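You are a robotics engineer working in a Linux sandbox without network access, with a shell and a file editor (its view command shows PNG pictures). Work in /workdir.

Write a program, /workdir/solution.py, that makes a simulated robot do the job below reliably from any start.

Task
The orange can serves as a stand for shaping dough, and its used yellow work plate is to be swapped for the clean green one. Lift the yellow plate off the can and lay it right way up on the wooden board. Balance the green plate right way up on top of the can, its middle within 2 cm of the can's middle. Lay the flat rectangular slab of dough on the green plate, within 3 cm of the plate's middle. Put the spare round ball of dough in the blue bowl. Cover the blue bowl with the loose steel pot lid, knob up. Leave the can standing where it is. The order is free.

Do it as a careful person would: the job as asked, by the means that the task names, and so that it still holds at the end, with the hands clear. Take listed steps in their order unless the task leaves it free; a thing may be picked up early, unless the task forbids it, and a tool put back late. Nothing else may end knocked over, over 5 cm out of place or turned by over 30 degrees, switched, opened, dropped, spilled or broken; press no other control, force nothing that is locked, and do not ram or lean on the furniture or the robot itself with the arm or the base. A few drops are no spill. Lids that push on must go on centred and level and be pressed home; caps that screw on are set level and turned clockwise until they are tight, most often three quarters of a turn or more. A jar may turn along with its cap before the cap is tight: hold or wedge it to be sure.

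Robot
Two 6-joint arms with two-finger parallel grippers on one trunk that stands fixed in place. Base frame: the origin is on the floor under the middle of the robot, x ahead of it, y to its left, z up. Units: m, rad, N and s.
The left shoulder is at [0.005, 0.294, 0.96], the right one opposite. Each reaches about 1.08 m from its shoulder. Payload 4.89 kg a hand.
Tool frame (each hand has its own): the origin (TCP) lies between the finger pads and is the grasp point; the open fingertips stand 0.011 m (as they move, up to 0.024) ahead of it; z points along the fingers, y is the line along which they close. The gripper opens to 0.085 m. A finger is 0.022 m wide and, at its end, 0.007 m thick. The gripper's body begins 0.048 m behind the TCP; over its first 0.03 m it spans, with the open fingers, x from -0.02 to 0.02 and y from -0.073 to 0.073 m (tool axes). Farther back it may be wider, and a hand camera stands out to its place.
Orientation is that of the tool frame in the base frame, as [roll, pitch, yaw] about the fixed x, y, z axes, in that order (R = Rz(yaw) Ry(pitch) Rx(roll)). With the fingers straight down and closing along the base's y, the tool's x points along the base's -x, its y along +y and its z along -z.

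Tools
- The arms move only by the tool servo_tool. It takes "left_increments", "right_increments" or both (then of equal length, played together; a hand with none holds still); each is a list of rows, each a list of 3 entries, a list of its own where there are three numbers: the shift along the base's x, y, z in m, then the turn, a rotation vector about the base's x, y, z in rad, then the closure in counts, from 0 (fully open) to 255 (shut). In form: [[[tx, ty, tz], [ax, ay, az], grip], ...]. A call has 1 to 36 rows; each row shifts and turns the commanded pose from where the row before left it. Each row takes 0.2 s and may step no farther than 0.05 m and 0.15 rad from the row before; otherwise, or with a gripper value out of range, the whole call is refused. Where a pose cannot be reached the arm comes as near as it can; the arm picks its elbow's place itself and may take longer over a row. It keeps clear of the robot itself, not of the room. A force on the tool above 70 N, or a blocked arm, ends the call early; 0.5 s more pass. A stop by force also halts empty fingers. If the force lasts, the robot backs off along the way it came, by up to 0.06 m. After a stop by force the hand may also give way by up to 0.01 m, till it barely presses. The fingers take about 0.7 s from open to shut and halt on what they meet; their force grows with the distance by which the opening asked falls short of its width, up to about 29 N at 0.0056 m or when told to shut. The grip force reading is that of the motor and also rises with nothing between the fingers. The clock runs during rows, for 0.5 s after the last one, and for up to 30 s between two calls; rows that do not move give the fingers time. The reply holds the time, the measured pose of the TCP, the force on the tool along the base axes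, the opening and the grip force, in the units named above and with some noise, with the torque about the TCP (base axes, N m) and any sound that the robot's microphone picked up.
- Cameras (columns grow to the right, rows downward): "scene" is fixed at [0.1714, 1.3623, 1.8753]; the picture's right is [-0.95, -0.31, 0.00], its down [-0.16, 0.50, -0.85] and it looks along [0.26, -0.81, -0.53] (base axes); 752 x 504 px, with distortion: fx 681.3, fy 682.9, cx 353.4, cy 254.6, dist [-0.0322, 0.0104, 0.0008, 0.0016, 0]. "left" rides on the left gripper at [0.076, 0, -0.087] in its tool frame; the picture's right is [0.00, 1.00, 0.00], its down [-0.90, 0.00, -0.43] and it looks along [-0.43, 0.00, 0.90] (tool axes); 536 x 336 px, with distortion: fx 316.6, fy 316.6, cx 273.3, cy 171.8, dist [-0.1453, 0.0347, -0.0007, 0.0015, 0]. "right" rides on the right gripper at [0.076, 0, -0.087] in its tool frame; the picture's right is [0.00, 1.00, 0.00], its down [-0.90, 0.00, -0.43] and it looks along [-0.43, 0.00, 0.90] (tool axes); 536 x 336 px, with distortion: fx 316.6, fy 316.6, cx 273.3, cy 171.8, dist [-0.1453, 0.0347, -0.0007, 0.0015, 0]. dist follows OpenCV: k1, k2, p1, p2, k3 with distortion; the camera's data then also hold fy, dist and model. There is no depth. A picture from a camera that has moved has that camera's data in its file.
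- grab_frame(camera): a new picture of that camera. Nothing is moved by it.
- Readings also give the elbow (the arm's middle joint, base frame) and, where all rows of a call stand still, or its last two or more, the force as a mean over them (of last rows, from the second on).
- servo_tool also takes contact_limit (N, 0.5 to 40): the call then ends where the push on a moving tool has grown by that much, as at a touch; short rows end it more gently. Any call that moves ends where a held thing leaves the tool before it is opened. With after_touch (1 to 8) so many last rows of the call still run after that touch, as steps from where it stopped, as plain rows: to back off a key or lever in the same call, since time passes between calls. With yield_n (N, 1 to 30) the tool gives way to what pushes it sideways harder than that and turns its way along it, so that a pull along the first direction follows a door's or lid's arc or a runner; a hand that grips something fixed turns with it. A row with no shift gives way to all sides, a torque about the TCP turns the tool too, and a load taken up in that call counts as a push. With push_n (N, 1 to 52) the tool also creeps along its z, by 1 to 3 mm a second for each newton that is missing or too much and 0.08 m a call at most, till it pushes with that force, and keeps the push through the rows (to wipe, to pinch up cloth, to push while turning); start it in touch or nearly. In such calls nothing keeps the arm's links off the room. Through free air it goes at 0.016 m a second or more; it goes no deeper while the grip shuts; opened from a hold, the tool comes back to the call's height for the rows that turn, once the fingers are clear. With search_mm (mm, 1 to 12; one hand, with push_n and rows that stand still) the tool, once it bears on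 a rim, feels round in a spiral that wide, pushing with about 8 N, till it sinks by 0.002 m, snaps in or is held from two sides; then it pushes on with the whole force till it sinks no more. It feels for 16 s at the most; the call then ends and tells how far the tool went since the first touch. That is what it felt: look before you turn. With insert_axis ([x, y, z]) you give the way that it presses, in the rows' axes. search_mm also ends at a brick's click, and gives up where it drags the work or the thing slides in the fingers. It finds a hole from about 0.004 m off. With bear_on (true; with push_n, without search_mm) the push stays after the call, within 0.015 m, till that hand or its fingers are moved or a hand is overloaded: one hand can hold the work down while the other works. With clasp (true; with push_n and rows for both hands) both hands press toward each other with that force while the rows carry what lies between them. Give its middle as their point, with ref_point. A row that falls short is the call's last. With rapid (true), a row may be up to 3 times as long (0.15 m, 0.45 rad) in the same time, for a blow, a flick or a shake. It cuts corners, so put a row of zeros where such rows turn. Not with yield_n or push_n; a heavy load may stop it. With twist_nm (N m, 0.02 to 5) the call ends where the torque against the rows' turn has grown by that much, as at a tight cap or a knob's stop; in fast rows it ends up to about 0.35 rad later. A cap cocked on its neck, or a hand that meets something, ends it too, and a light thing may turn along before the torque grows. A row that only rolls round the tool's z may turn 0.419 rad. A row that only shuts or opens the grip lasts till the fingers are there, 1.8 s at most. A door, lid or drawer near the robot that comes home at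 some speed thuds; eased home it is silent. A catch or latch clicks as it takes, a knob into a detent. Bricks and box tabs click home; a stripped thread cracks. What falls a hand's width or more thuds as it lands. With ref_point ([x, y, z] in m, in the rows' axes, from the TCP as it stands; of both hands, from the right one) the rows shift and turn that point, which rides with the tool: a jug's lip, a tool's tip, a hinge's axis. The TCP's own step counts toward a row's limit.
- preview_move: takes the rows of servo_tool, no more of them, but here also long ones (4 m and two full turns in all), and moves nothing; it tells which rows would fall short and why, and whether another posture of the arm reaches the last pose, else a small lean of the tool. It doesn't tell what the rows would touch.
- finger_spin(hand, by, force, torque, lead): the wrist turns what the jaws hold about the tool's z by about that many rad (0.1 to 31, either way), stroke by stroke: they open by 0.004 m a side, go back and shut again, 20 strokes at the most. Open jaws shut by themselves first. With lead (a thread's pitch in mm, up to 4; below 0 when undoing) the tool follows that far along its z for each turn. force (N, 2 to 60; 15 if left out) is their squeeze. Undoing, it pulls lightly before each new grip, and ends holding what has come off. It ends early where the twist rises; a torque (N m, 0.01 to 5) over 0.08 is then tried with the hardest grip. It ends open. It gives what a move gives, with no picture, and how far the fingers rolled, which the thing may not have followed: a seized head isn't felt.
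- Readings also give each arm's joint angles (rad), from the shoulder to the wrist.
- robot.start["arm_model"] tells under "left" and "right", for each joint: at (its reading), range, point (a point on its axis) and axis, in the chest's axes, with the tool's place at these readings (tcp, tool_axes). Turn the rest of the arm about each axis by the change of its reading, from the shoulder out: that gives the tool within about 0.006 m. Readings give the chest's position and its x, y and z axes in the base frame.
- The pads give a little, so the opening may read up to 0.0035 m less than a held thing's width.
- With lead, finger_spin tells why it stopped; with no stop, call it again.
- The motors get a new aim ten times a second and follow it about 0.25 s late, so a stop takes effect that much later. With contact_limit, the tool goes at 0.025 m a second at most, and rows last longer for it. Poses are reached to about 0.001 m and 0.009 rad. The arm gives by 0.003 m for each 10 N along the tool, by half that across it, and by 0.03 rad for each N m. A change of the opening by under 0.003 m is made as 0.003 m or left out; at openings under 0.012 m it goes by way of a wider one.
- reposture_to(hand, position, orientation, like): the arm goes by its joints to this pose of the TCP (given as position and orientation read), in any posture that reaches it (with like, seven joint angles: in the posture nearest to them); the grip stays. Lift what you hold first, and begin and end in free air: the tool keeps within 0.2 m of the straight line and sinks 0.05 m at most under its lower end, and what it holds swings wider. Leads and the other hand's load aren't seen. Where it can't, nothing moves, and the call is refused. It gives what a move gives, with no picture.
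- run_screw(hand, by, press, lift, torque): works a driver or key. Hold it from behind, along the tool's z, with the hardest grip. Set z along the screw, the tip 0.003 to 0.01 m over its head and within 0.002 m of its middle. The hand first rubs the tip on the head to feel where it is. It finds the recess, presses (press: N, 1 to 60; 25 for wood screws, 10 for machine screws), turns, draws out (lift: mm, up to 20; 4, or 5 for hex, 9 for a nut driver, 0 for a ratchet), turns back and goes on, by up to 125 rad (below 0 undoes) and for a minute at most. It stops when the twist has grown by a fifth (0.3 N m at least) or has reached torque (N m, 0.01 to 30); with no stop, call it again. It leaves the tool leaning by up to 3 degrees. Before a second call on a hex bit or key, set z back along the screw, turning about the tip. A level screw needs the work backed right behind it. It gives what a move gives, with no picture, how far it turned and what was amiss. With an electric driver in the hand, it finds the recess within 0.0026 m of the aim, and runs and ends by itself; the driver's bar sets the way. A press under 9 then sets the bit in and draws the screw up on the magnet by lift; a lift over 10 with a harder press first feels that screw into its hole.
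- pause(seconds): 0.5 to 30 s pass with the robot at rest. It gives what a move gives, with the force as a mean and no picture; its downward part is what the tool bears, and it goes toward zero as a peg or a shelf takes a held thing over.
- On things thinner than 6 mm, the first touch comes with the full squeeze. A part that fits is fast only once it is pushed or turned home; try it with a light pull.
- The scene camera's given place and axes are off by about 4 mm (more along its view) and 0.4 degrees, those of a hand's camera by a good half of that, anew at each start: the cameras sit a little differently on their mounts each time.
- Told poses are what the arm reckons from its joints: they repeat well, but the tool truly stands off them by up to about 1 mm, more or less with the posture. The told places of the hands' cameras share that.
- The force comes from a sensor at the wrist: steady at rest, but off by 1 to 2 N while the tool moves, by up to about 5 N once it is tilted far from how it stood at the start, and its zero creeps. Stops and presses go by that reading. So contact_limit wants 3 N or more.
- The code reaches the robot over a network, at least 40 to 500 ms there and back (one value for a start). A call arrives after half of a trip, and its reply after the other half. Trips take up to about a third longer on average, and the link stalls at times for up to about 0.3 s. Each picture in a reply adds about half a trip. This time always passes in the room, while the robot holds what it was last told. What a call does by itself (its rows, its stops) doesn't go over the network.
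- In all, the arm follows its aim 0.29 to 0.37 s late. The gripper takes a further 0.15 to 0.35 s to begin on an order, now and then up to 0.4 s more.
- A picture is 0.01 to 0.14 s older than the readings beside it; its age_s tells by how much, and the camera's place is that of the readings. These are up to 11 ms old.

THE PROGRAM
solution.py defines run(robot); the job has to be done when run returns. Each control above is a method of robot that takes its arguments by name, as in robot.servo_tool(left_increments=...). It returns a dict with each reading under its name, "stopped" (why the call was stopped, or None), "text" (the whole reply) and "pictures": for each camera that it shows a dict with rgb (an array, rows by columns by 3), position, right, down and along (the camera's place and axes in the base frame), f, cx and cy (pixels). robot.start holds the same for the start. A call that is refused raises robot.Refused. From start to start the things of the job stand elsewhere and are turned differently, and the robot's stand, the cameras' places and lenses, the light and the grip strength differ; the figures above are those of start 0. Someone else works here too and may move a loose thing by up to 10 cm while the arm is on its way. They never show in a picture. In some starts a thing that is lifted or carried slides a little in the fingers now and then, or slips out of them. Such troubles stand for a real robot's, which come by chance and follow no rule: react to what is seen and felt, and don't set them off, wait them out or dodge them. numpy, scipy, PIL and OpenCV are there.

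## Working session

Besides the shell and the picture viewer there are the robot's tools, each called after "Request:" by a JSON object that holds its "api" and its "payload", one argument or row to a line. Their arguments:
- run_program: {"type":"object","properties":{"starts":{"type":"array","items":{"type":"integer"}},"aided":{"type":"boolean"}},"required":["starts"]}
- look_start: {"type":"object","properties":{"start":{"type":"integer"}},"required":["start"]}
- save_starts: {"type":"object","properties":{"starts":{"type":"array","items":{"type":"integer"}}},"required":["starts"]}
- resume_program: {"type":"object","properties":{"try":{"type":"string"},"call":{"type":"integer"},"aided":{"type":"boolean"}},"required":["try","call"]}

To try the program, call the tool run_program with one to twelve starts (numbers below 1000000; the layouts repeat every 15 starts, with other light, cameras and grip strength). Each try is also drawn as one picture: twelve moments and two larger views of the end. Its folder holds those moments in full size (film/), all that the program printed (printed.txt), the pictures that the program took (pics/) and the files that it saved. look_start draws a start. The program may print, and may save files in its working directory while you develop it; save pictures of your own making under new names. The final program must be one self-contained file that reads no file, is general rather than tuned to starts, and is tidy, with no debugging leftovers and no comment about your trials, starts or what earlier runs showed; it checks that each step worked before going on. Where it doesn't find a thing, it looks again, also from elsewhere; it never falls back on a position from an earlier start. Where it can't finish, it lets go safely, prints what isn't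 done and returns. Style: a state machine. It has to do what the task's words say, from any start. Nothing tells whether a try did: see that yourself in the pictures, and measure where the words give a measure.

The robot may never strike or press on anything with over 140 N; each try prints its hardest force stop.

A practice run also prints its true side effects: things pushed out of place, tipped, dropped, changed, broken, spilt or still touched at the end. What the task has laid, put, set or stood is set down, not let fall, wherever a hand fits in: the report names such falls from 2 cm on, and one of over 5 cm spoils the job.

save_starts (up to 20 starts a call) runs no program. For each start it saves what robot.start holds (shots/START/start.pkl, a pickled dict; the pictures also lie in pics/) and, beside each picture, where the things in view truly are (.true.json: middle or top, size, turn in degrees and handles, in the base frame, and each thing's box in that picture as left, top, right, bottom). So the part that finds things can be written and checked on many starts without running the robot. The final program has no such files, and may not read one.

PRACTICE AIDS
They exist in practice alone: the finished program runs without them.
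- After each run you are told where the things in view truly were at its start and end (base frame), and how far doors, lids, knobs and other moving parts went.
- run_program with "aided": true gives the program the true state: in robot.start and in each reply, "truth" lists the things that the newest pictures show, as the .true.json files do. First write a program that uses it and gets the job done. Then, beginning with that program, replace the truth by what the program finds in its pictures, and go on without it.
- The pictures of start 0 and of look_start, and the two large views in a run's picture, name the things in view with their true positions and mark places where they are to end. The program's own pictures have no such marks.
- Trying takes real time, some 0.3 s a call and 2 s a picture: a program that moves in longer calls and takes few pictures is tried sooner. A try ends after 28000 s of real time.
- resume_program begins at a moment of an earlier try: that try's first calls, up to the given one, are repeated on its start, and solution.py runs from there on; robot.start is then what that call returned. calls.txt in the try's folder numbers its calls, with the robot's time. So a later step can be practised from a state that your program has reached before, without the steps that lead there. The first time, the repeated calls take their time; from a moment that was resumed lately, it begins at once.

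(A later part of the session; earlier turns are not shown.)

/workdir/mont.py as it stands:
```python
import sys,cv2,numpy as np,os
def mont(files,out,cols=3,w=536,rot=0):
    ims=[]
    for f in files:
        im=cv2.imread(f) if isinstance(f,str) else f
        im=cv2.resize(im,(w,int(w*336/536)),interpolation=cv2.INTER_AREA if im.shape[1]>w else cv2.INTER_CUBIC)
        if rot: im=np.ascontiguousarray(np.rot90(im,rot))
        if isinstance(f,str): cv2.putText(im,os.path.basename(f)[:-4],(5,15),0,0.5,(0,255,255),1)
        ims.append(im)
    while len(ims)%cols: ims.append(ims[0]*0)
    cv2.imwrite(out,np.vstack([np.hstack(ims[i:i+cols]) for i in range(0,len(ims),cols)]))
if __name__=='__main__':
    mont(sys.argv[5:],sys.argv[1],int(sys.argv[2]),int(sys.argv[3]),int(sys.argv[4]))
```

Request:
{"api": "run_program", "payload": {
  "starts": [401,402,403,404,405,406,407,408,409,410,411,412],
  "aided": false
}}

```text
start 401: the program ran to its end; ended at 386 s after 265 calls; force stops 0; side effects: utensil caddy tool was pushed out of place; picture: runs/036_start401/film.png
truly, at the start (base frame, m): fruit plate middle [0.68, 0.03, 1.026], turned -90.0 degrees; wooden board middle [0.579, 0.252, 0.908], turned 85.0 degrees; bread plate middle [0.65, -0.2, 0.964], turned -90.0 degrees; peach can middle [0.68, 0.03, 0.957], turned -90.0 degrees; dough slab middle [0.758, -0.073, 0.909], turned -97.0 degrees; dough ball middle [0.857, -0.077, 0.917], turned -91.0 degrees; soup bowl middle [0.65, -0.2, 0.931], turned -90.0 degrees; pot lid middle [0.845, 0.09, 0.922], turned -90.0 degrees; silicone pot grip middle [0.45, -0.493, 1.051], turned -90.0 degrees
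truly, at the end (base frame, m): fruit plate middle [0.582, 0.254, 0.927], turned -47.0 degrees; wooden board middle [0.579, 0.252, 0.908], turned 85.0 degrees; bread plate middle [0.679, 0.03, 1.026], turned -93.0 degrees; peach can middle [0.68, 0.03, 0.957], turned -90.0 degrees; dough slab middle [0.68, 0.03, 1.033], turned -130.0 degrees; soup bowl middle [0.65, -0.2, 0.931], turned -90.0 degrees; pot lid middle [0.651, -0.199, 0.984], turned 66.0 degrees; oven function knob middle [0.491, -0.528, 1.18], turned to 0.0 degrees (shut 0.0, open 120.0); silicone pot grip middle [0.45, -0.493, 1.051], turned -90.0 degrees; strainer middle [0.7, -0.373, 1.291], turned -90.0 degrees
truly, parts that move: oven function knob turns from 0 (shut) to 120 (open) degrees: 0 at the start, 0 to 0 on the way, 0 at the end; front right gas knob turns from 0 (shut) to 180 (open) degrees: 0 at the start, 0 to 0 on the way, 0 at the end; back right gas knob turns from 0 (shut) to 180 (open) degrees: 0 at the start, 0 to 0 on the way, 0 at the end; utensil unit top drawer slides from 0 (shut) to 430 (open) mm: 0 at the start, 0 to 0 on the way, 0 at the end; utensil unit second drawer slides from 0 (shut) to 430 (open) mm: 0 at the start, 0 to 0 on the way, 0 at the end
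Setback in carry: the way ahead is no longer clear
Setback in carry: the way ahead is no longer clear
Setback in carry: the way ahead is no longer clear

start 402: the program ran to its end; ended at 280 s after 181 calls; force stops 0; side effects: none; picture: runs/036_start402/film.png
truly, at the start (base frame, m): fruit plate middle [0.58, 0.08, 1.026], turned -90.0 degrees; wooden board middle [0.505, 0.281, 0.908], turned -174.0 degrees; bread plate middle [0.55, -0.15, 0.964], turned -90.0 degrees; peach can middle [0.58, 0.08, 0.957], turned -90.0 degrees; dough slab middle [0.662, -0.277, 0.909], turned 79.0 degrees; dough ball middle [0.757, -0.027, 0.917], turned -91.0 degrees; soup bowl middle [0.55, -0.15, 0.931], turned -90.0 degrees; pot lid middle [0.745, 0.14, 0.922], turned -90.0 degrees; strainer middle [0.6, -0.323, 1.291], turned -90.0 degrees; silicone pot grip middle [0.35, -0.442, 1.051], turned -90.0 degrees; silicone pot grip middle [0.35, -0.525, 1.051], turned -90.0 degrees; spatula middle [0.833, 0.286, 1.039], turned -126.0 degrees; microwave door middle [0.328, -0.586, 1.391], turned to 0.0 degrees (shut 0.0, open 100.0)
truly, at the end (base frame, m): fruit plate middle [0.507, 0.283, 0.927], turned -74.0 degrees; wooden board middle [0.505, 0.281, 0.908], turned -174.0 degrees; bread plate middle [0.578, 0.08, 1.026], turned -83.0 degrees; peach can middle [0.58, 0.08, 0.957], turned -90.0 degrees; dough slab middle [0.578, 0.08, 1.033], turned 45.0 degrees; soup bowl middle [0.55, -0.15, 0.931], turned -90.0 degrees; pot lid middle [0.553, -0.152, 0.984], turned -116.0 degrees; strainer middle [0.6, -0.323, 1.291], turned -90.0 degrees; oven function knob middle [0.391, -0.477, 1.18], turned to 0.0 degrees (shut 0.0, open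 120.0); silicone pot grip middle [0.35, -0.442, 1.051], turned -90.0 degrees; silicone pot grip middle [0.35, -0.525, 1.051], turned -90.0 degrees; microwave door middle [0.328, -0.586, 1.391], turned to 0.0 degrees (shut 0.0, open 100.0)
truly, parts that move: microwave door turns from 0 (shut) to 100 (open) degrees: 0 at the start, 0 to 0 on the way, 0 at the end; oven function knob turns from 0 (shut) to 120 (open) degrees: 0 at the start, 0 to 0 on the way, 0 at the end; utensil unit top drawer slides from 0 (shut) to 430 (open) mm: 0 at the start, 0 to 0 on the way, 0 at the end; front right gas knob turns from 0 (shut) to 180 (open) degrees: 0 at the start, 0 to 0 on the way, 0 at the end; utensil unit second drawer slides from 0 (shut) to 430 (open) mm: 0 at the start, 0 to 0 on the way, 0 at the end

start 403: the program ran to its end; ended at 319 s after 198 calls; force stops 0; side effects: none; picture: runs/036_start403/film.png
truly, at the start (base frame, m): fruit plate middle [0.68, 0.03, 1.026], turned -90.0 degrees; wooden board middle [0.597, 0.214, 0.908], turned -1.0 degrees; bread plate middle [0.65, -0.2, 0.964], turned -90.0 degrees; peach can middle [0.68, 0.03, 0.957], turned -90.0 degrees; dough slab middle [0.694, -0.335, 0.909], turned 20.0 degrees; dough ball middle [0.857, -0.077, 0.917], turned -91.0 degrees; soup bowl middle [0.65, -0.2, 0.931], turned -90.0 degrees; pot lid middle [0.845, 0.09, 0.922], turned -90.0 degrees; strainer middle [0.7, -0.373, 1.291], turned -90.0 degrees; silicone pot grip middle [0.45, -0.493, 1.051], turned -90.0 degrees; silicone pot grip middle [0.45, -0.576, 1.051], turned -90.0 degrees; microwave door middle [0.428, -0.636, 1.391], turned to 0.0 degrees (shut 0.0, open 100.0)
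truly, at the end (base frame, m): fruit plate middle [0.593, 0.216, 0.927], turned -58.0 degrees; wooden board middle [0.597, 0.214, 0.908], turned -1.0 degrees; bread plate middle [0.687, 0.024, 1.026], turned -89.0 degrees; peach can middle [0.68, 0.03, 0.957], turned -90.0 degrees; dough slab middle [0.689, 0.021, 1.033], turned 82.0 degrees; soup bowl middle [0.65, -0.2, 0.931], turned -90.0 degrees; pot lid middle [0.65, -0.2, 0.984], turned -121.0 degrees; oven function knob middle [0.491, -0.528, 1.18], turned to 0.0 degrees (shut 0.0, open 120.0); silicone pot grip middle [0.45, -0.493, 1.051], turned -90.0 degrees; strainer middle [0.7, -0.373, 1.291], turned -90.0 degrees; silicone pot grip middle [0.45, -0.576, 1.051], turned -90.0 degrees
truly, parts that move: microwave door turns from 0 (shut) to 100 (open) degrees: 0 at the start, 0 to 0 on the way, 0 at the end; oven function knob turns from 0 (shut) to 120 (open) degrees: 0 at the start, 0 to 0 on the way, 0 at the end; utensil unit top drawer slides from 0 (shut) to 430 (open) mm: 0 at the start, 0 to 0 on the way, 0 at the end; oven door turns from 0 (shut) to 88 (open) degrees: -0 at the start, -0 to -0 on the way, -0 at the end; utensil unit second drawer slides from 0 (shut) to 430 (open) mm: 0 at the start, 0 to 0 on the way, 0 at the end

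start 404: the program ran to its end; ended at 402 s after 201 calls; force stops 0; side effects: none; picture: runs/036_start404/film.png
truly, at the start (base frame, m): fruit plate middle [0.68, -0.02, 1.026], turned -90.0 degrees; wooden board middle [0.598, 0.185, 0.908], turned 93.0 degrees; bread plate middle [0.65, -0.25, 0.964], turned -90.0 degrees; peach can middle [0.68, -0.02, 0.957], turned -90.0 degrees; dough slab middle [0.778, -0.156, 0.909], turned 178.0 degrees; dough ball middle [0.857, -0.127, 0.917], turned -91.0 degrees; soup bowl middle [0.65, -0.25, 0.931], turned -90.0 degrees; pot lid middle [0.845, 0.04, 0.922], turned -90.0 degrees; silicone pot grip middle [0.45, -0.542, 1.051], turned -90.0 degrees; oven function knob middle [0.491, -0.577, 1.18], turned to 0.0 degrees (shut 0.0, open 120.0); strainer middle [0.7, -0.423, 1.291], turned -90.0 degrees; silicone pot grip middle [0.45, -0.626, 1.051], turned -90.0 degrees; microwave door middle [0.428, -0.686, 1.391], turned to 0.0 degrees (shut 0.0, open 100.0); tea strainer middle [0.87, -0.434, 1.279], turned -90.0 degrees
truly, at the end (base frame, m): fruit plate middle [0.6, 0.189, 0.927], turned -86.0 degrees; wooden board middle [0.598, 0.185, 0.908], turned 93.0 degrees; bread plate middle [0.68, -0.019, 1.026], turned -55.0 degrees; peach can middle [0.68, -0.02, 0.957], turned -90.0 degrees; dough slab middle [0.68, -0.018, 1.033], turned -172.0 degrees; soup bowl middle [0.65, -0.25, 0.931], turned -90.0 degrees; pot lid middle [0.651, -0.251, 0.984], turned -100.0 degrees; oven function knob middle [0.491, -0.577, 1.18], turned to 0.0 degrees (shut 0.0, open 120.0); silicone pot grip middle [0.45, -0.542, 1.051], turned -90.0 degrees; strainer middle [0.7, -0.423, 1.291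], turned -90.0 degrees
truly, parts that move: oven function knob turns from 0 (shut) to 120 (open) degrees: 0 at the start, 0 to 0 on the way, 0 at the end; microwave door turns from 0 (shut) to 100 (open) degrees: 0 at the start, 0 to 0 on the way, 0 at the end; utensil unit top drawer slides from 0 (shut) to 430 (open) mm: 0 at the start, 0 to 0 on the way, 0 at the end; front right gas knob turns from 0 (shut) to 180 (open) degrees: 0 at the start, 0 to 0 on the way, 0 at the end; utensil unit second drawer slides from 0 (shut) to 430 (open) mm: 0 at the start, 0 to 0 on the way, 0 at the end; kettle whistle turns from 0 (shut) to 70 (open) degrees: -0 at the start, -0 to -0 on the way, -0 at the end
Setback in carry: stopped in row 5 (left hand): the held thing left the tool; the commanded pose is now the measured one

start 405: the program ran to its end; ended at 308 s after 193 calls; force stops 0; side effects: none; picture: runs/036_start405/film.png
truly, at the start (base frame, m): fruit plate middle [0.63, 0.03, 1.026], turned -90.0 degrees; wooden board middle [0.561, 0.227, 0.908], turned -95.0 degrees; bread plate middle [0.6, -0.2, 0.964], turned -90.0 degrees; peach can middle [0.63, 0.03, 0.957], turned -90.0 degrees; dough slab middle [0.753, -0.23, 0.909], turned 95.0 degrees; dough ball middle [0.807, -0.077, 0.917], turned -91.0 degrees; soup bowl middle [0.6, -0.2, 0.931], turned -90.0 degrees; pot lid middle [0.795, 0.09, 0.922], turned -90.0 degrees; strainer middle [0.65, -0.373, 1.291], turned -90.0 degrees; silicone pot grip middle [0.4, -0.493, 1.051], turned -90.0 degrees; tea strainer middle [0.82, -0.385, 1.279], turned -90.0 degrees
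truly, at the end (base frame, m): fruit plate middle [0.562, 0.228, 0.927], turned -50.0 degrees; wooden board middle [0.561, 0.227, 0.908], turned -95.0 degrees; bread plate middle [0.629, 0.031, 1.026], turned -78.0 degrees; peach can middle [0.63, 0.03, 0.957], turned -90.0 degrees; dough slab middle [0.628, 0.031, 1.033], turned 15.0 degrees; soup bowl middle [0.6, -0.2, 0.931], turned -90.0 degrees; pot lid middle [0.603, -0.201, 0.984], turned -114.0 degrees; oven function knob middle [0.441, -0.528, 1.18], turned to 0.0 degrees (shut 0.0, open 120.0); strainer middle [0.65, -0.373, 1.291], turned -90.0 degrees; silicone pot grip middle [0.4, -0.493, 1.051], turned -90.0 degrees; silicone pot grip middle [0.4, -0.576, 1.051], turned -90.0 degrees
truly, parts that move: oven function knob turns from 0 (shut) to 120 (open) degrees: 0 at the start, 0 to 0 on the way, 0 at the end; front right gas knob turns from 0 (shut) to 180 (open) degrees: 0 at the start, 0 to 0 on the way, 0 at the end; utensil unit top drawer slides from 0 (shut) to 430 (open) mm: 0 at the start, 0 to 0 on the way, 0 at the end; utensil unit second drawer slides from 0 (shut) to 430 (open) mm: 0 at the start, 0 to 0 on the way, 0 at the end

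start 406: the program ran to its end; ended at 418 s after 141 calls; force stops 0; side effects: none; picture: runs/036_start406/film.png
truly, at the start (base frame, m): fruit plate middle [0.68, 0.03, 1.026], turned -90.0 degrees; wooden board middle [0.635, 0.242, 0.908], turned -82.0 degrees; bread plate middle [0.65, -0.2, 0.964], turned -90.0 degrees; peach can middle [0.68, 0.03, 0.957], turned -90.0 degrees; dough slab middle [0.728, -0.066, 0.909], turned -166.0 degrees; dough ball middle [0.857, -0.077, 0.917], turned -91.0 degrees; soup bowl middle [0.65, -0.2, 0.931], turned -90.0 degrees; pot lid middle [0.845, 0.09, 0.922], turned -90.0 degrees; silicone pot grip middle [0.45, -0.492, 1.051], turned -90.0 degrees; spatula middle [0.933, 0.236, 1.039], turned -126.0 degrees; microwave door middle [0.428, -0.636, 1.391], turned to 0.0 degrees (shut 0.0, open 100.0); spatula middle [0.942, 0.296, 1.027], turned -141.0 degrees
truly, at the end (base frame, m): fruit plate middle [0.637, 0.243, 0.927], turned -63.0 degrees; wooden board middle [0.635, 0.242, 0.908], turned -82.0 degrees; bread plate middle [0.68, 0.03, 1.026], turned -50.0 degrees; peach can middle [0.68, 0.03, 0.957], turned -90.0 degrees; dough slab middle [0.681, 0.03, 1.033], turned -158.0 degrees; dough ball middle [0.857, -0.077, 0.917], turned -91.0 degrees; soup bowl middle [0.65, -0.2, 0.931], turned -90.0 degrees; pot lid middle [0.845, 0.09, 0.922], turned -90.0 degrees; oven function knob middle [0.491, -0.527, 1.18], turned to 0.0 degrees (shut 0.0, open 120.0); silicone pot grip middle [0.45, -0.492, 1.051], turned -90.0 degrees; strainer middle [0.7, -0.373, 1.291], turned -90.0 degrees
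truly, parts that move: microwave door turns from 0 (shut) to 100 (open) degrees: 0 at the start, 0 to 0 on the way, 0 at the end; oven function knob turns from 0 (shut) to 120 (open) degrees: 0 at the start, 0 to 0 on the way, 0 at the end; utensil unit top drawer slides from 0 (shut) to 430 (open) mm: 0 at the start, 0 to 0 on the way, 0 at the end; front right gas knob turns from 0 (shut) to 180 (open) degrees: 0 at the start, 0 to 0 on the way, 0 at the end; utensil unit second drawer slides from 0 (shut) to 430 (open) mm: 0 at the start, 0 to 0 on the way, 0 at the end
Not done: put the ball of dough in the bowl.
Not done: cover the bowl with the lid.

start 407: the program ran to its end; ended at 400 s after 238 calls; force stops 0; side effects: none; picture: runs/036_start407/film.png
truly, at the start (base frame, m): fruit plate middle [0.73, -0.02, 1.026], turned -90.0 degrees; wooden board middle [0.71, 0.2, 0.908], turned 0.0 degrees; bread plate middle [0.7, -0.25, 0.964], turned -90.0 degrees; peach can middle [0.73, -0.02, 0.957], turned -90.0 degrees; dough slab middle [0.793, -0.122, 0.909], turned -155.0 degrees; dough ball middle [0.907, -0.127, 0.917], turned -91.0 degrees; soup bowl middle [0.7, -0.25, 0.931], turned -90.0 degrees; pot lid middle [0.895, 0.04, 0.922], turned -90.0 degrees; silicone pot grip middle [0.5, -0.542, 1.051], turned -90.0 degrees; strainer middle [0.75, -0.423, 1.291], turned -90.0 degrees
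truly, at the end (base frame, m): fruit plate middle [0.711, 0.199, 0.927], turned -59.0 degrees; wooden board middle [0.71, 0.2, 0.908], turned 0.0 degrees; bread plate middle [0.73, -0.02, 1.026], turned -72.0 degrees; peach can middle [0.73, -0.02, 0.957], turned -90.0 degrees; dough slab middle [0.729, -0.021, 1.033], turned -12.0 degrees; soup bowl middle [0.7, -0.25, 0.931], turned -90.0 degrees; pot lid middle [0.7, -0.25, 0.984], turned -92.0 degrees; silicone pot grip middle [0.5, -0.542, 1.051], turned -90.0 degrees; oven function knob middle [0.541, -0.577, 1.18], turned to 0.0 degrees (shut 0.0, open 120.0)
truly, parts that move: oven function knob turns from 0 (shut) to 120 (open) degrees: 0 at the start, 0 to 0 on the way, 0 at the end; utensil unit top drawer slides from 0 (shut) to 430 (open) mm: 0 at the start, 0 to 0 on the way, 0 at the end; kettle whistle turns from 0 (shut) to 70 (open) degrees: -0 at the start, -0 to -0 on the way, -0 at the end; front right gas knob turns from 0 (shut) to 180 (open) degrees: 0 at the start, 0 to 0 on the way, 0 at the end; utensil unit second drawer slides from 0 (shut) to 430 (open) mm: 0 at the start, 0 to 0 on the way, 0 at the end
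Setback in carry: stopped in row 9 (left hand): the held thing left the tool; the commanded pose is now the measured one

start 408: the program ran to its end; ended at 391 s after 200 calls; force stops 0; side effects: none; picture: runs/036_start408/film.png
truly, at the start (base frame, m): fruit plate middle [0.68, -0.02, 1.026], turned -90.0 degrees; wooden board middle [0.66, 0.2, 0.908], turned 0.0 degrees; bread plate middle [0.65, -0.25, 0.964], turned -90.0 degrees; peach can middle [0.68, -0.02, 0.957], turned -90.0 degrees; dough slab middle [0.695, -0.127, 0.909], turned -8.0 degrees; dough ball middle [0.857, -0.127, 0.917], turned -91.0 degrees; soup bowl middle [0.65, -0.25, 0.931], turned -90.0 degrees; pot lid middle [0.845, 0.04, 0.922], turned -90.0 degrees; strainer middle [0.7, -0.423, 1.291], turned -90.0 degrees; oven function knob middle [0.491, -0.578, 1.18], turned to 0.0 degrees (shut 0.0, open 120.0); silicone pot grip middle [0.45, -0.543, 1.051], turned -90.0 degrees; silicone pot grip middle [0.45, -0.626, 1.051], turned -90.0 degrees; tea strainer middle [0.87, -0.435, 1.279], turned -90.0 degrees; wooden spoon middle [0.947, -0.198, 1.05], turned -162.0 degrees
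truly, at the end (base frame, m): fruit plate middle [0.66, 0.201, 0.927], turned -55.0 degrees; wooden board middle [0.658, 0.201, 0.908], turned 0.0 degrees; bread plate middle [0.681, -0.019, 1.026], turned -68.0 degrees; peach can middle [0.68, -0.02, 0.957], turned -90.0 degrees; dough slab middle [0.682, -0.019, 1.033], turned 0.0 degrees; soup bowl middle [0.65, -0.25, 0.931], turned -90.0 degrees; pot lid middle [0.652, -0.249, 0.984], turned -90.0 degrees; oven function knob middle [0.491, -0.578, 1.18], turned to 0.0 degrees (shut 0.0, open 120.0); silicone pot grip middle [0.45, -0.543, 1.051], turned -90.0 degrees; strainer middle [0.7, -0.423, 1.291], turned -90.0 degrees
truly, parts that move: oven function knob turns from 0 (shut) to 120 (open) degrees: 0 at the start, 0 to 0 on the way, 0 at the end; utensil unit top drawer slides from 0 (shut) to 430 (open) mm: 0 at the start, 0 to 0 on the way, 0 at the end; front right gas knob turns from 0 (shut) to 180 (open) degrees: 0 at the start, 0 to 0 on the way, 0 at the end; kettle whistle turns from 0 (shut) to 70 (open) degrees: -0 at the start, -0 to -0 on the way, -0 at the end; utensil unit second drawer slides from 0 (shut) to 430 (open) mm: 0 at the start, 0 to 0 on the way, 0 at the end
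Setback in grasp: the slab has moved

start 409: the program ran to its end; ended at 345 s after 194 calls; force stops 0; side effects: none; picture: runs/036_start409/film.png
truly, at the start (base frame, m): fruit plate middle [0.68, -0.07, 1.026], turned -90.0 degrees; wooden board middle [0.603, 0.166, 0.908], turned 2.0 degrees; bread plate middle [0.65, -0.3, 0.964], turned -90.0 degrees; peach can middle [0.68, -0.07, 0.957], turned -90.0 degrees; dough slab middle [0.778, -0.235, 0.909], turned -1.0 degrees; dough ball middle [0.857, -0.177, 0.917], turned -91.0 degrees; soup bowl middle [0.65, -0.3, 0.931], turned -90.0 degrees; pot lid middle [0.845, -0.01, 0.922], turned -90.0 degrees; silicone pot grip middle [0.45, -0.592, 1.051], turned -90.0 degrees; oven function knob middle [0.491, -0.628, 1.18], turned to 0.0 degrees (shut 0.0, open 120.0); strainer middle [0.7, -0.473, 1.291], turned -90.0 degrees; silicone pot grip middle [0.45, -0.676, 1.051], turned -90.0 degrees; microwave door middle [0.428, -0.736, 1.391], turned to 0.0 degrees (shut 0.0, open 100.0); tea strainer middle [0.87, -0.484, 1.279], turned -90.0 degrees
truly, at the end (base frame, m): fruit plate middle [0.607, 0.169, 0.927], turned -72.0 degrees; wooden board middle [0.603, 0.166, 0.908], turned 2.0 degrees; bread plate middle [0.68, -0.069, 1.026], turned -82.0 degrees; peach can middle [0.68, -0.07, 0.957], turned -90.0 degrees; dough slab middle [0.681, -0.069, 1.033], turned -22.0 degrees; soup bowl middle [0.651, -0.299, 0.931], turned -90.0 degrees; pot lid middle [0.651, -0.298, 0.984], turned -102.0 degrees; strainer middle [0.7, -0.473, 1.291], turned -90.0 degrees; silicone pot grip middle [0.45, -0.592, 1.051], turned -90.0 degrees; oven function knob middle [0.491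, -0.628, 1.18], turned to 0.0 degrees (shut 0.0, open 120.0)
truly, parts that move: oven function knob turns from 0 (shut) to 120 (open) degrees: 0 at the start, 0 to 0 on the way, 0 at the end; microwave door turns from 0 (shut) to 100 (open) degrees: 0 at the start, 0 to 0 on the way, 0 at the end; utensil unit top drawer slides from 0 (shut) to 430 (open) mm: 0 at the start, 0 to 0 on the way, 0 at the end; front right gas knob turns from 0 (shut) to 180 (open) degrees: 0 at the start, 0 to 0 on the way, 0 at the end; oven door turns from 0 (shut) to 88 (open) degrees: -0 at the start, -0 to -0 on the way, -0 at the end; utensil unit second drawer slides from 0 (shut) to 430 (open) mm: 0 at the start, 0 to 0 on the way, 0 at the end; kettle whistle turns from 0 (shut) to 70 (open) degrees: -0 at the start, -0 to -0 on the way, -0 at the end

start 410: the program ran to its end; ended at 321 s after 197 calls; force stops 0; side effects: none; picture: runs/036_start410/film.png
truly, at the start (base frame, m): fruit plate middle [0.63, -0.07, 1.026], turned -90.0 degrees; wooden board middle [0.61, 0.15, 0.908], turned 0.0 degrees; bread plate middle [0.6, -0.3, 0.964], turned -90.0 degrees; peach can middle [0.63, -0.07, 0.957], turned -90.0 degrees; dough slab middle [0.71, -0.235, 0.909], turned 81.0 degrees; dough ball middle [0.807, -0.177, 0.917], turned -91.0 degrees; soup bowl middle [0.6, -0.3, 0.931], turned -90.0 degrees; pot lid middle [0.795, -0.01, 0.922], turned -90.0 degrees; strainer middle [0.65, -0.473, 1.291], turned -90.0 degrees; silicone pot grip middle [0.4, -0.593, 1.051], turned -90.0 degrees; tea strainer middle [0.82, -0.485, 1.279], turned -90.0 degrees; wooden spoon middle [0.897, -0.248, 1.05], turned -162.0 degrees
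truly, at the end (base frame, m): fruit plate middle [0.609, 0.149, 0.927], turned -60.0 degrees; wooden board middle [0.61, 0.15, 0.908], turned 0.0 degrees; bread plate middle [0.632, -0.07, 1.026], turned -83.0 degrees; peach can middle [0.63, -0.07, 0.957], turned -90.0 degrees; dough slab middle [0.632, -0.071, 1.033], turned 105.0 degrees; soup bowl middle [0.6, -0.3, 0.931], turned -90.0 degrees; pot lid middle [0.601, -0.299, 0.984], turned -130.0 degrees; strainer middle [0.65, -0.473, 1.291], turned -90.0 degrees; silicone pot grip middle [0.4, -0.593, 1.051], turned -90.0 degrees; oven function knob middle [0.441, -0.628, 1.18], turned to 0.0 degrees (shut 0.0, open 120.0)
truly, parts that move: oven function knob turns from 0 (shut) to 120 (open) degrees: 0 at the start, 0 to 0 on the way, 0 at the end; utensil unit top drawer slides from 0 (shut) to 430 (open) mm: 0 at the start, 0 to 0 on the way, 0 at the end; kettle whistle turns from 0 (shut) to 70 (open) degrees: -0 at the start, -0 to -0 on the way, -0 at the end; front right gas knob turns from 0 (shut) to 180 (open) degrees: 0 at the start, 0 to 0 on the way, 0 at the end; oven door turns from 0 (shut) to 88 (open) degrees: -0 at the start, -0 to -0 on the way, -0 at the end; utensil unit second drawer slides from 0 (shut) to 430 (open) mm: 0 at the start, 0 to 0 on the way, 0 at the end

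start 411: the program ran to its end; ended at 296 s after 186 calls; force stops 0; side effects: none; picture: runs/036_start411/film.png
truly, at the start (base frame, m): fruit plate middle [0.73, 0.03, 1.026], turned -90.0 degrees; wooden board middle [0.71, 0.25, 0.908], turned 0.0 degrees; bread plate middle [0.7, -0.2, 0.964], turned -90.0 degrees; peach can middle [0.73, 0.03, 0.957], turned -90.0 degrees; dough slab middle [0.694, -0.078, 0.909], turned 175.0 degrees; dough ball middle [0.907, -0.077, 0.917], turned -91.0 degrees; soup bowl middle [0.7, -0.2, 0.931], turned -90.0 degrees; pot lid middle [0.895, 0.09, 0.922], turned -90.0 degrees; silicone pot grip middle [0.5, -0.493, 1.051], turned -90.0 degrees; strainer middle [0.75, -0.373, 1.291], turned -90.0 degrees; silicone pot grip middle [0.5, -0.576, 1.051], turned -90.0 degrees; tea strainer middle [0.92, -0.385, 1.279], turned -90.0 degrees
truly, at the end (base frame, m): fruit plate middle [0.707, 0.252, 0.927], turned -47.0 degrees; wooden board middle [0.707, 0.252, 0.908], turned 0.0 degrees; bread plate middle [0.73, 0.03, 1.026], turned -50.0 degrees; peach can middle [0.73, 0.03, 0.957], turned -90.0 degrees; dough slab middle [0.732, 0.03, 1.033], turned -172.0 degrees; soup bowl middle [0.7, -0.2, 0.931], turned -90.0 degrees; pot lid middle [0.702, -0.202, 0.984], turned -105.0 degrees; oven function knob middle [0.541, -0.528, 1.18], turned to 0.0 degrees (shut 0.0, open 120.0); silicone pot grip middle [0.5, -0.493, 1.051], turned -90.0 degrees; strainer middle [0.75, -0.373, 1.291], turned -90.0 degrees
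truly, parts that move: oven function knob turns from 0 (shut) to 120 (open) degrees: 0 at the start, 0 to 0 on the way, 0 at the end; utensil unit top drawer slides from 0 (shut) to 430 (open) mm: 0 at the start, 0 to 0 on the way, 0 at the end; kettle whistle turns from 0 (shut) to 70 (open) degrees: -0 at the start, -0 to -0 on the way, -0 at the end; utensil unit second drawer slides from 0 (shut) to 430 (open) mm: 0 at the start, 0 to 0 on the way, 0 at the end

start 412: the program ran to its end; ended at 290 s after 190 calls; force stops 0; side effects: none; picture: runs/036_start412/film.png
truly, at the start (base frame, m): fruit plate middle [0.73, -0.02, 1.026], turned -90.0 degrees; wooden board middle [0.71, 0.2, 0.908], turned 0.0 degrees; bread plate middle [0.7, -0.25, 0.964], turned -90.0 degrees; peach can middle [0.73, -0.02, 0.957], turned -90.0 degrees; dough slab middle [0.839, -0.173, 0.909], turned -92.0 degrees; dough ball middle [0.907, -0.127, 0.917], turned -91.0 degrees; soup bowl middle [0.7, -0.25, 0.931], turned -90.0 degrees; pot lid middle [0.895, 0.04, 0.922], turned -90.0 degrees; strainer middle [0.75, -0.423, 1.291], turned -90.0 degrees; silicone pot grip middle [0.5, -0.543, 1.051], turned -90.0 degrees; silicone pot grip middle [0.5, -0.626, 1.051], turned -90.0 degrees; microwave door middle [0.478, -0.686, 1.391], turned to 0.0 degrees (shut 0.0, open 100.0); tea strainer middle [0.92, -0.435, 1.279], turned -90.0 degrees
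truly, at the end (base frame, m): fruit plate middle [0.707, 0.198, 0.927], turned -55.0 degrees; wooden board middle [0.71, 0.2, 0.908], turned 0.0 degrees; bread plate middle [0.73, -0.019, 1.026], turned -88.0 degrees; peach can middle [0.73, -0.02, 0.957], turned -90.0 degrees; dough slab middle [0.73, -0.019, 1.033], turned -75.0 degrees; soup bowl middle [0.7, -0.25, 0.931], turned -90.0 degrees; pot lid middle [0.7, -0.25, 0.984], turned -104.0 degrees; silicone pot grip middle [0.5, -0.543, 1.051], turned -90.0 degrees; oven function knob middle [0.541, -0.578, 1.18], turned to 0.0 degrees (shut 0.0, open 120.0)
truly, parts that move: microwave door turns from 0 (shut) to 100 (open) degrees: 0 at the start, 0 to 0 on the way, 0 at the end; oven function knob turns from 0 (shut) to 120 (open) degrees: 0 at the start, 0 to 0 on the way, 0 at the end; utensil unit top drawer slides from 0 (shut) to 430 (open) mm: 0 at the start, 0 to 0 on the way, 0 at the end; oven door turns from 0 (shut) to 88 (open) degrees: -0 at the start, -0 to -0 on the way, -0 at the end; utensil unit second drawer slides from 0 (shut) to 430 (open) mm: 0 at the start, 0 to 0 on the way, 0 at the end; kettle whistle turns from 0 (shut) to 70 (open) degrees: -0 at the start, -0 to -0 on the way, -0 at the end
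```

View /workdir/runs/036_start401/film.png

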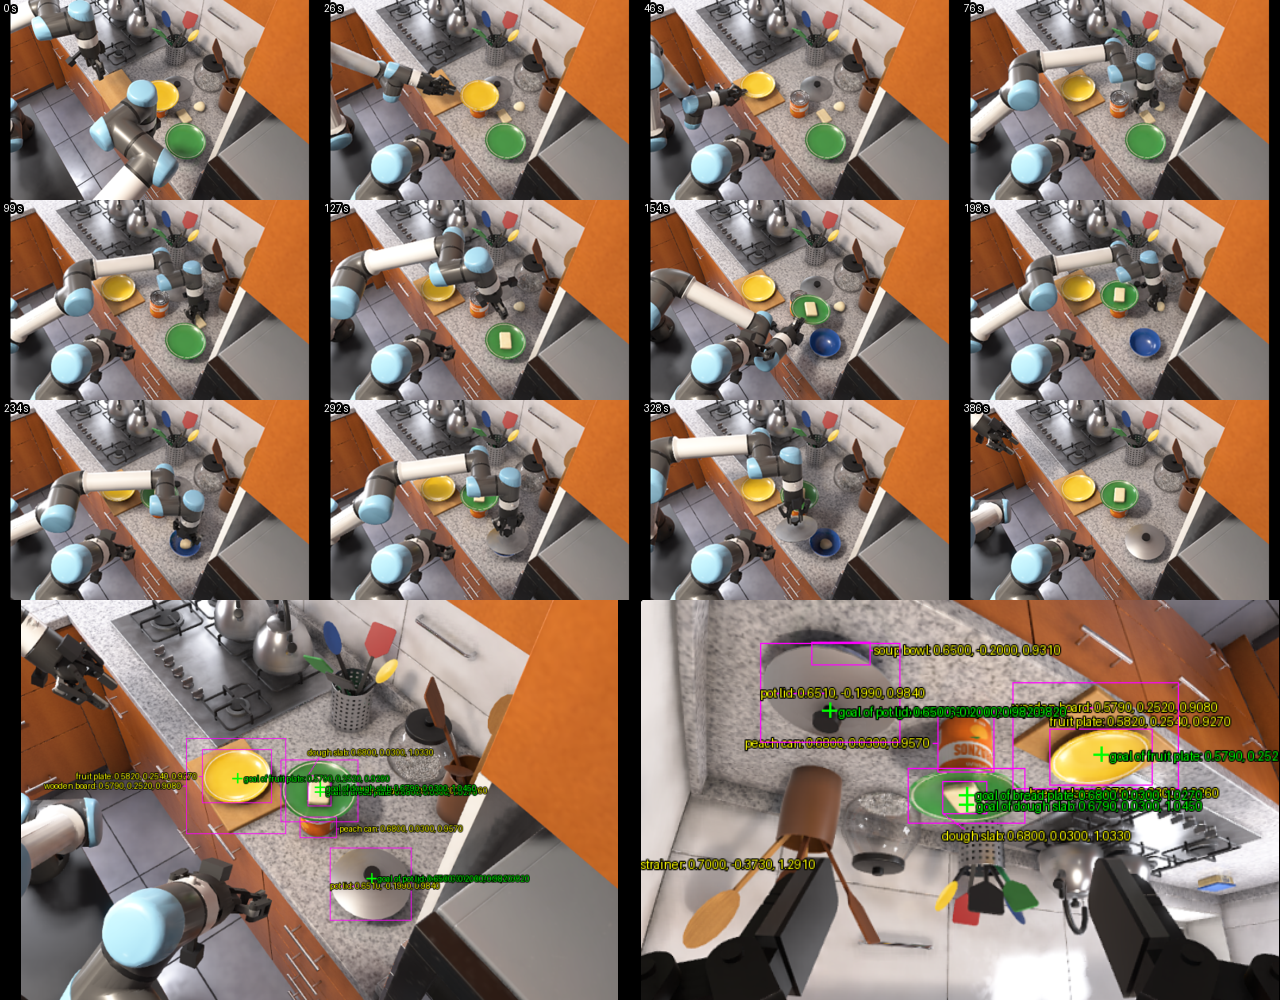

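View /workdir/runs/036_start406/film.png

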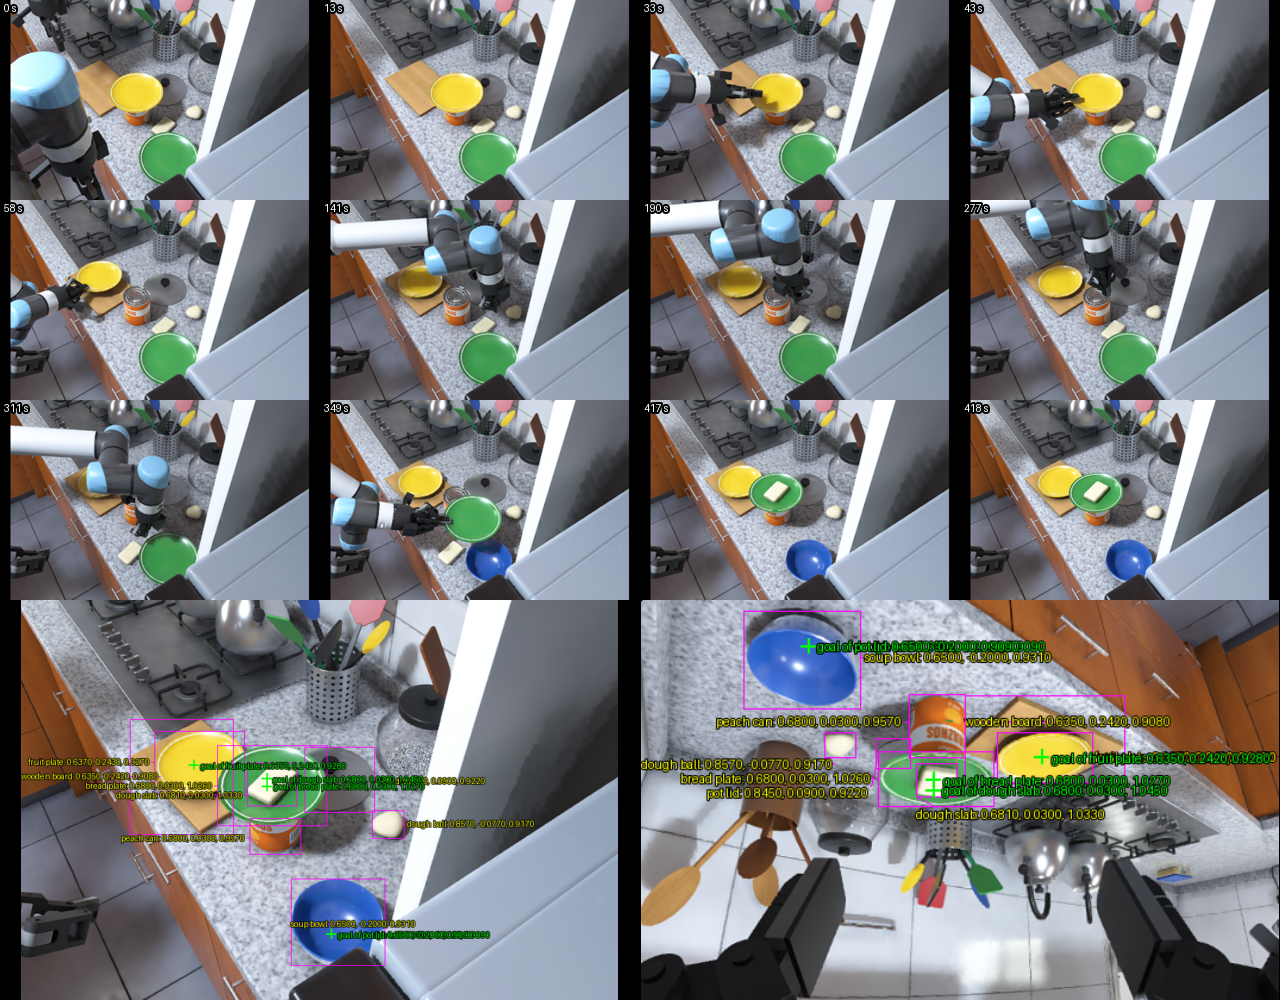

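```bash
cd /workdir; ls runs/036_start401 runs/036_start401/film; ls runs/036_start401/pics | wc -l; ls runs/036_start401/pics | tail -5; head -20 runs/036_start401/calls.txt | cut -c1-200; cat replay.py rp.py rep.sh st.py | head -150
```

```text
runs/036_start401:
calls.txt
film
film.png
pics
printed.txt
solution.py

runs/036_start401/film:
00_0s.png
01_26s.png
02_46s.png
03_76s.png
04_99s.png
05_127s.png
06_154s.png
07_198s.png
08_234s.png
09_292s.png
10_328s.png
11_386s.png
320
296_left.png
297_right.json
297_right.png
298_scene.json
298_scene.png
1 7.7 s servo_tool
2 10.7 s servo_tool
3 10.9 s grab_frame
4 11.1 s grab_frame
5 11.4 s grab_frame
6 19.6 s servo_tool
7 19.8 s grab_frame
8 20.1 s grab_frame
9 26.2 s servo_tool
10 26.4 s grab_frame
11 26.6 s grab_frame
12 28.1 s servo_tool
13 31.2 s servo_tool
14 31.3 s grab_frame
15 31.6 s grab_frame
16 33.3 s servo_tool
17 35.1 s servo_tool
18 35.3 s grab_frame
19 35.5 s grab_frame
20 39.5 s servo_tool
"""replay recorded aided runs through Eyes: python3 replay.py run [run...]"""
from data import *
import time
S=module(['a_head','b_kin','c_plan','d_eyes','e_rig'])
H={'yellow':0.023,'green':0.023,'can':0.115,'bowl':0.061,'lid':0.045,'board':0.016,'slab':0.018,'ball':0.035}
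S.log=lambda *a: print(*a) if len(sys.argv)==2 else None
def replay(run,verbose=False,stop=None):
    s=int(run.split('start')[1]); st=pickle.load(open(f'shots/{s}/start.pkl','rb'))
    D=[load(f) for f in files(run)]
    rig=S.Rig(types.SimpleNamespace(start=st)); eyes=S.Eyes(rig)
    groups=[]
    for d in D:
        if groups and groups[-1][0]['reading']['time']==d['reading']['time'] and d['cam'] not in [g['cam'] for g in groups[-1]]: groups[-1].append(d)
        else: groups.append([d])
    rows=[]
    for gi,g in enumerate(groups):
        d=g[-1]; rig.reading.update(d['reading'])
        if d['held'] and not eyes.carried:
            h,n,p,R=d['held']; eyes.carrier=h; eyes.carried={n:S.Thing(n,p,R)}
            if n=='green' and eyes.knows('slab') and eyes.things['slab'].p[2]>0.95: eyes.carried['slab']=S.absolute(S.relative(eyes.things['slab'],eyes.things[n].p,eyes.things[n].R),p,R@np.eye(3)) if 0 else S.absolute(S.relative(eyes.things['slab'],eyes.things[n].p,S.turn(np.radians(d['truth'][n]['yaw'])*S.UP)),p,R)
        elif not d['held'] and eyes.carried:
          for n in list(eyes.carried):
            t=d['truth'][n]; eyes.carried={}
            eyes.expect(eyes.settled(S.Thing(n,np.array(t['centre'])-H[n]/2*S.UP+[0.004,-0.004,0],S.turn(np.radians(t['yaw']+5)*S.UP))),S.LYING*0.1)
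        t0=time.process_time()
        eyes.pictures=eyes.develop({x['cam']:x['pic'] for x in g})
        if gi==1: eyes.room=S.measure_room(eyes.pictures)
        eyes.update(); dt=time.process_time()-t0
        o=f"{d['n']:3d} {''.join(x['cam'][0] for x in g):3s} {dt:.1f}s "
        for n in S.SHAPES:
            t=d['truth'].get(n); fresh=t and (t['at']>=g[0]['n'] or gi==0)
            if n not in eyes.things: o+=f' {n[:3]}:----  '; e=np.nan
            else:
                th=eyes.things[n]; v=th.at(H[n]/2)-np.array(t['centre']) if t else np.full(3,np.nan); e=np.linalg.norm(v)
                o+=f" {n[:3]}:{e*1e3:4.1f}{'?' if n in eyes.doubted else '+' if n in eyes.seen else ' '}{'h' if n in eyes.carried else ' ' if fresh else '.'}"
            rows.append((run,d['n'],n,e,n in eyes.seen,n in eyes.doubted,n in eyes.carried,bool(fresh),gi,dt))
        if verbose: print(o)
        if stop and d['n']>=stop: break
    return rows,eyes,D
if __name__=='__main__':
    if len(sys.argv)==2: rows,eyes,_=replay(sys.argv[1],True); print({k:(v*1e3).round(1) for k,v in eyes.mounts.items()})
    else:
        rows=sum([replay(r)[0] for r in sys.argv[2:]],[]); pickle.dump(rows,open('/tmp/rep%s.pkl'%sys.argv[1],'wb'))
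"""replay whole dev runs (new format) through the current Eyes: python3 rp.py run [name] [-v]"""
from st import *
def looks(run):
    G=[]
    for f in files(run)[3:]:
        d=load(f)
        if G and (d['cam'] in [g['cam'] for g in G] or not np.array_equal(d['state']['cov'],G[0]['state']['cov']) or d['reading']['time']!=G[0]['reading']['time']): yield G; G=[]
        G.append(d)
    yield G
def replay(run,stop=9999):
    e=None; last=3
    for G in looks(run):
        d=G[-1]; st=d['state']
        if d['n']>stop: return
        if e is None: e,_=restore(run,d['n'])
        if e.carried and not st['carried']: e.let_go()
        e.rig.reading.update(d['reading']); e.room=S.Room(*st['room'])
        if st['carried'] and not e.carried:
            n=list(st['carried']); e.take_up(st['carrier'],S.expected_hold(e.things[n[0]],*prev[st['carrier']]),n[1:])
        e.pictures=e.develop({g['cam']:g['pic'] for g in G}); e.update(); prev={h:e.rig.pose(h) for h in S.HANDS}
        yield e,d,{n:t for n,t in d['truth'].items() if t['at']>last}
        last=d['n']
if __name__=='__main__':
    if '-v' not in sys.argv: S.log=lambda *a:None
    for run in [a for a in sys.argv[1:] if '_' in a]:
        E=[]; o=''
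        for e,d,T in replay(run):
            for n,t in T.items():
                if n not in e.things: continue
                err=1e3*np.linalg.norm(e.things[n].at(H[n]/2)-t['centre'])
                if n in e.carried: o+=' %d:%s %.0f(%.0f/%s)%s'%(d['n'],n[:2],err,np.degrees(e.things[n].tilt),t['tilt'],'' if n in e.seen else '?')
                elif e.knows(n):
                    E.append(err)
                    if err>8: o+=' [%d %s %.0f]'%(d['n'],n,err)
                elif err<5: o+=' <%d %s?>'%(d['n'],n)
        print(run,np.percentile(E,[50,90,99]).round(1),o)
python3 replay.py 0 007_start2 007_start4 007_start5 007_start6 007_start7 007_start8 004_start3 & python3 replay.py 1 007_start9 007_start10 007_start11 007_start12 007_start13 007_start14 004_start1; wait
python3 - <<'F'
import pickle,numpy as np
R=sum([pickle.load(open('/tmp/rep%d.pkl'%k,'rb')) for k in (0,1)],[])
for n in dict.fromkeys(r[2] for r in R):
    L=[r for r in R if r[2]==n and r[8]>0]
    e=np.array([r[3] for r in L if r[4] and not r[6] and r[7]])*1e3; h=np.array([r[3] for r in L if r[4] and r[6] and r[7]]+[0])*1e3
    t=lambda r:r[0].split('start')[1]+'/%d'%r[1]
    print(n,'seen',np.nanpercentile(e,[50,90,99]).round(1),'held',np.nanpercentile(h,[50,90,100]).round(1),'held unseen',[t(r) for r in L if r[6] and not r[4]])
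    print('   big',[t(r)+':%d'%(r[3]*1e3) for r in L if r[3]>0.007 and r[7] and not r[5]][:14])
    print('   doubted',[t(r) for r in L if r[5]][:14],'unknown',[t(r) for r in L if np.isnan(r[3])][:14])
print('time',np.percentile([r[9] for r in R],[50,90,100]).round(2))
F
"""restore Eyes from a dev shot and redo the look.  python3 st.py out run:n:name[:cams] ..."""
import sys,pickle,numpy as np,cv2
from data import *
from mont import mont
S=module(['a_head','b_kin','c_plan','d_eyes','e_rig','f_task']); S.log=print
H={'yellow':S.PLATE_H,'green':S.PLATE_H,'can':S.CAN_H,'bowl':S.BOWL_H,'lid':S.LID_H,'board':S.BOARD[2],'slab':S.SLAB[2],'ball':S.BALL_H}
START=pickle.load(open('/workdir/shots/0/start.pkl','rb'))
class Robot:
    Refused=RuntimeError
    def __init__(s,st): s.start=st
def group(run,n):
    """the shots of the look that ends with shot n"""
    G=[load(f'/workdir/runs/{run}/shot_{n:03d}.pkl')]
    while n>1:
        n-=1; d=load(f'/workdir/runs/{run}/shot_{n:03d}.pkl')
        if d['reading']['time']!=G[0]['reading']['time'] or d['cam'] in [g['cam'] for g in G] or not np.array_equal(d['state']['cov'],G[0]['state']['cov']): break
        G.insert(0,d)
    return G
def restore(run,n):
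    G=group(run,n); d=G[-1]; st=d['state']
    rig=S.Rig(Robot(dict(START,**d['reading']))); e=S.Eyes.__new__(S.Eyes); e.rig=rig
    e.things={k:S.Thing(k,*v) for k,v in st['things'].items()}; e.carried={k:S.Thing(k,*v) for k,v in st['carried'].items()}
    e.doubted=set(st['doubted']); e.carrier=st['carrier']; e.mounts={k:v.copy() for k,v in st['mounts'].items()}; e.covariance=st['cov'].copy(); e.room=S.Room(*st['room']); e.seen=set(); e.certain=set(); e.unseen={}
    e.pictures=e.develop({g['cam']:g['pic'] for g in G})
    return e,d
def true(d,name):
    t=d['truth'][name]; return S.Thing(name,np.array(t['centre'])-H[name]/2*S.UP,S.turn(np.radians(t['yaw'])*S.UP))
def draw(pic,e,name,scale=1.25):
    im=np.ascontiguousarray(pic.shot['rgb'][...,::-1]); m=pic.maps[name]>0.5
    if name!='lid': im[m&~cv2.erode(m.astype('u1'),np.ones((3,3))).astype(bool)]=(255,0,255)
    im=cv2.resize(im,None,fx=scale,fy=scale)
    for t in e.things.values():
        P,n=S.outline(t,pic.eye,S.squashed(e.carried[t.name],e.rig.width(e.carrier)) if t.name in e.carried else S.SHAPES[t.name]); sh=pic.shows(P,e.others(t.name)); out=S.find_edges(pic,t.name,P,n,0.003)
        if t.name!=name: P,sh,out=P[::3],sh[::3],out[::3]
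        for u,v,s,o in zip(*pic.pixels(P),sh,out):
            cv2.circle(im,(int((u+.5)*scale),int((v+.5)*scale)),1+(t.name==name),((0,255,0) if np.isfinite(o) else (0,0,255)) if s else (255,128,0),-1)
    return im
if __name__=='__main__':
    ims=[]
    for a in sys.argv[2:]:
        run,n,name,cams=(a.split(':')+['lrs'])[:4]; e,d=restore(run,int(n)); e.update(); t=e.things.get(name)
        if t: print(a,'err',((t.at(H[name]/2)-d['truth'][name]['centre'])*1e3).round(1),'tilt %.0f'%np.degrees(t.tilt),d['truth'][name]['tilt'],'seen',name in e.seen,'doubted',e.doubted,[(s.picture.camera[0],round(s.matched,2),round(float(s.in_view),2)) for s in e.sightings(t,S.JITTER)])
        for pic in e.pictures:
            if pic.camera[0] in cams:
                im=draw(pic,e,name); cv2.putText(im,a[4:],(5,15),0,0.6,(0,255,255),2); ims.append(im)
    mont(ims,sys.argv[1],2,670)
```

```bash
cd /workdir && cat mont.py | head -20; cat runs/036_start401/pics/297_right.json | cut -c1-900; python3 - <<'E'
import cv2,glob,numpy as np
fs=sorted(glob.glob('runs/036_start401/film/*.png'))
ims=[]
for f in fs:
    im=cv2.imread(f); h,w=im.shape[:2]
    c=im[0:int(h*.36),int(w*.42):int(w*.72)]
    c=cv2.resize(c,(320,260)); cv2.putText(c,f.split('/')[-1],(3,250),0,.6,(0,255,255),2); ims.append(c)
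print(im.shape)
cv2.imwrite('view/sp401.png',np.vstack([np.hstack(ims[i:i+4]) for i in (0,4,8)]))
E
```

```text
import sys,cv2,numpy as np,os
def mont(files,out,cols=3,w=536,rot=0):
    ims=[]
    for f in files:
        im=cv2.imread(f) if isinstance(f,str) else f
        im=cv2.resize(im,(w,int(w*336/536)),interpolation=cv2.INTER_AREA if im.shape[1]>w else cv2.INTER_CUBIC)
        if rot: im=np.ascontiguousarray(np.rot90(im,rot))
        if isinstance(f,str): cv2.putText(im,os.path.basename(f)[:-4],(5,15),0,0.5,(0,255,255),1)
        ims.append(im)
    while len(ims)%cols: ims.append(ims[0]*0)
    cv2.imwrite(out,np.vstack([np.hstack(ims[i:i+cols]) for i in range(0,len(ims),cols)]))
if __name__=='__main__':
    mont(sys.argv[5:],sys.argv[1],int(sys.argv[2]),int(sys.argv[3]),int(sys.argv[4]))
{"position": [0.2401, -0.2506, 1.3004], "right": [-0.5379, 0.8429, -0.0001], "down": [0.3723, 0.2377, 0.8972], "along": [0.7563, 0.4826, -0.4418], "f": 316.6, "cx": 273.3, "cy": 171.8, "fy": 316.6, "dist": [-0.1453, 0.0347, -0.0007, 0.0015, 0], "model": "radial", "age_s": 0.047}
(400, 640, 3)
```

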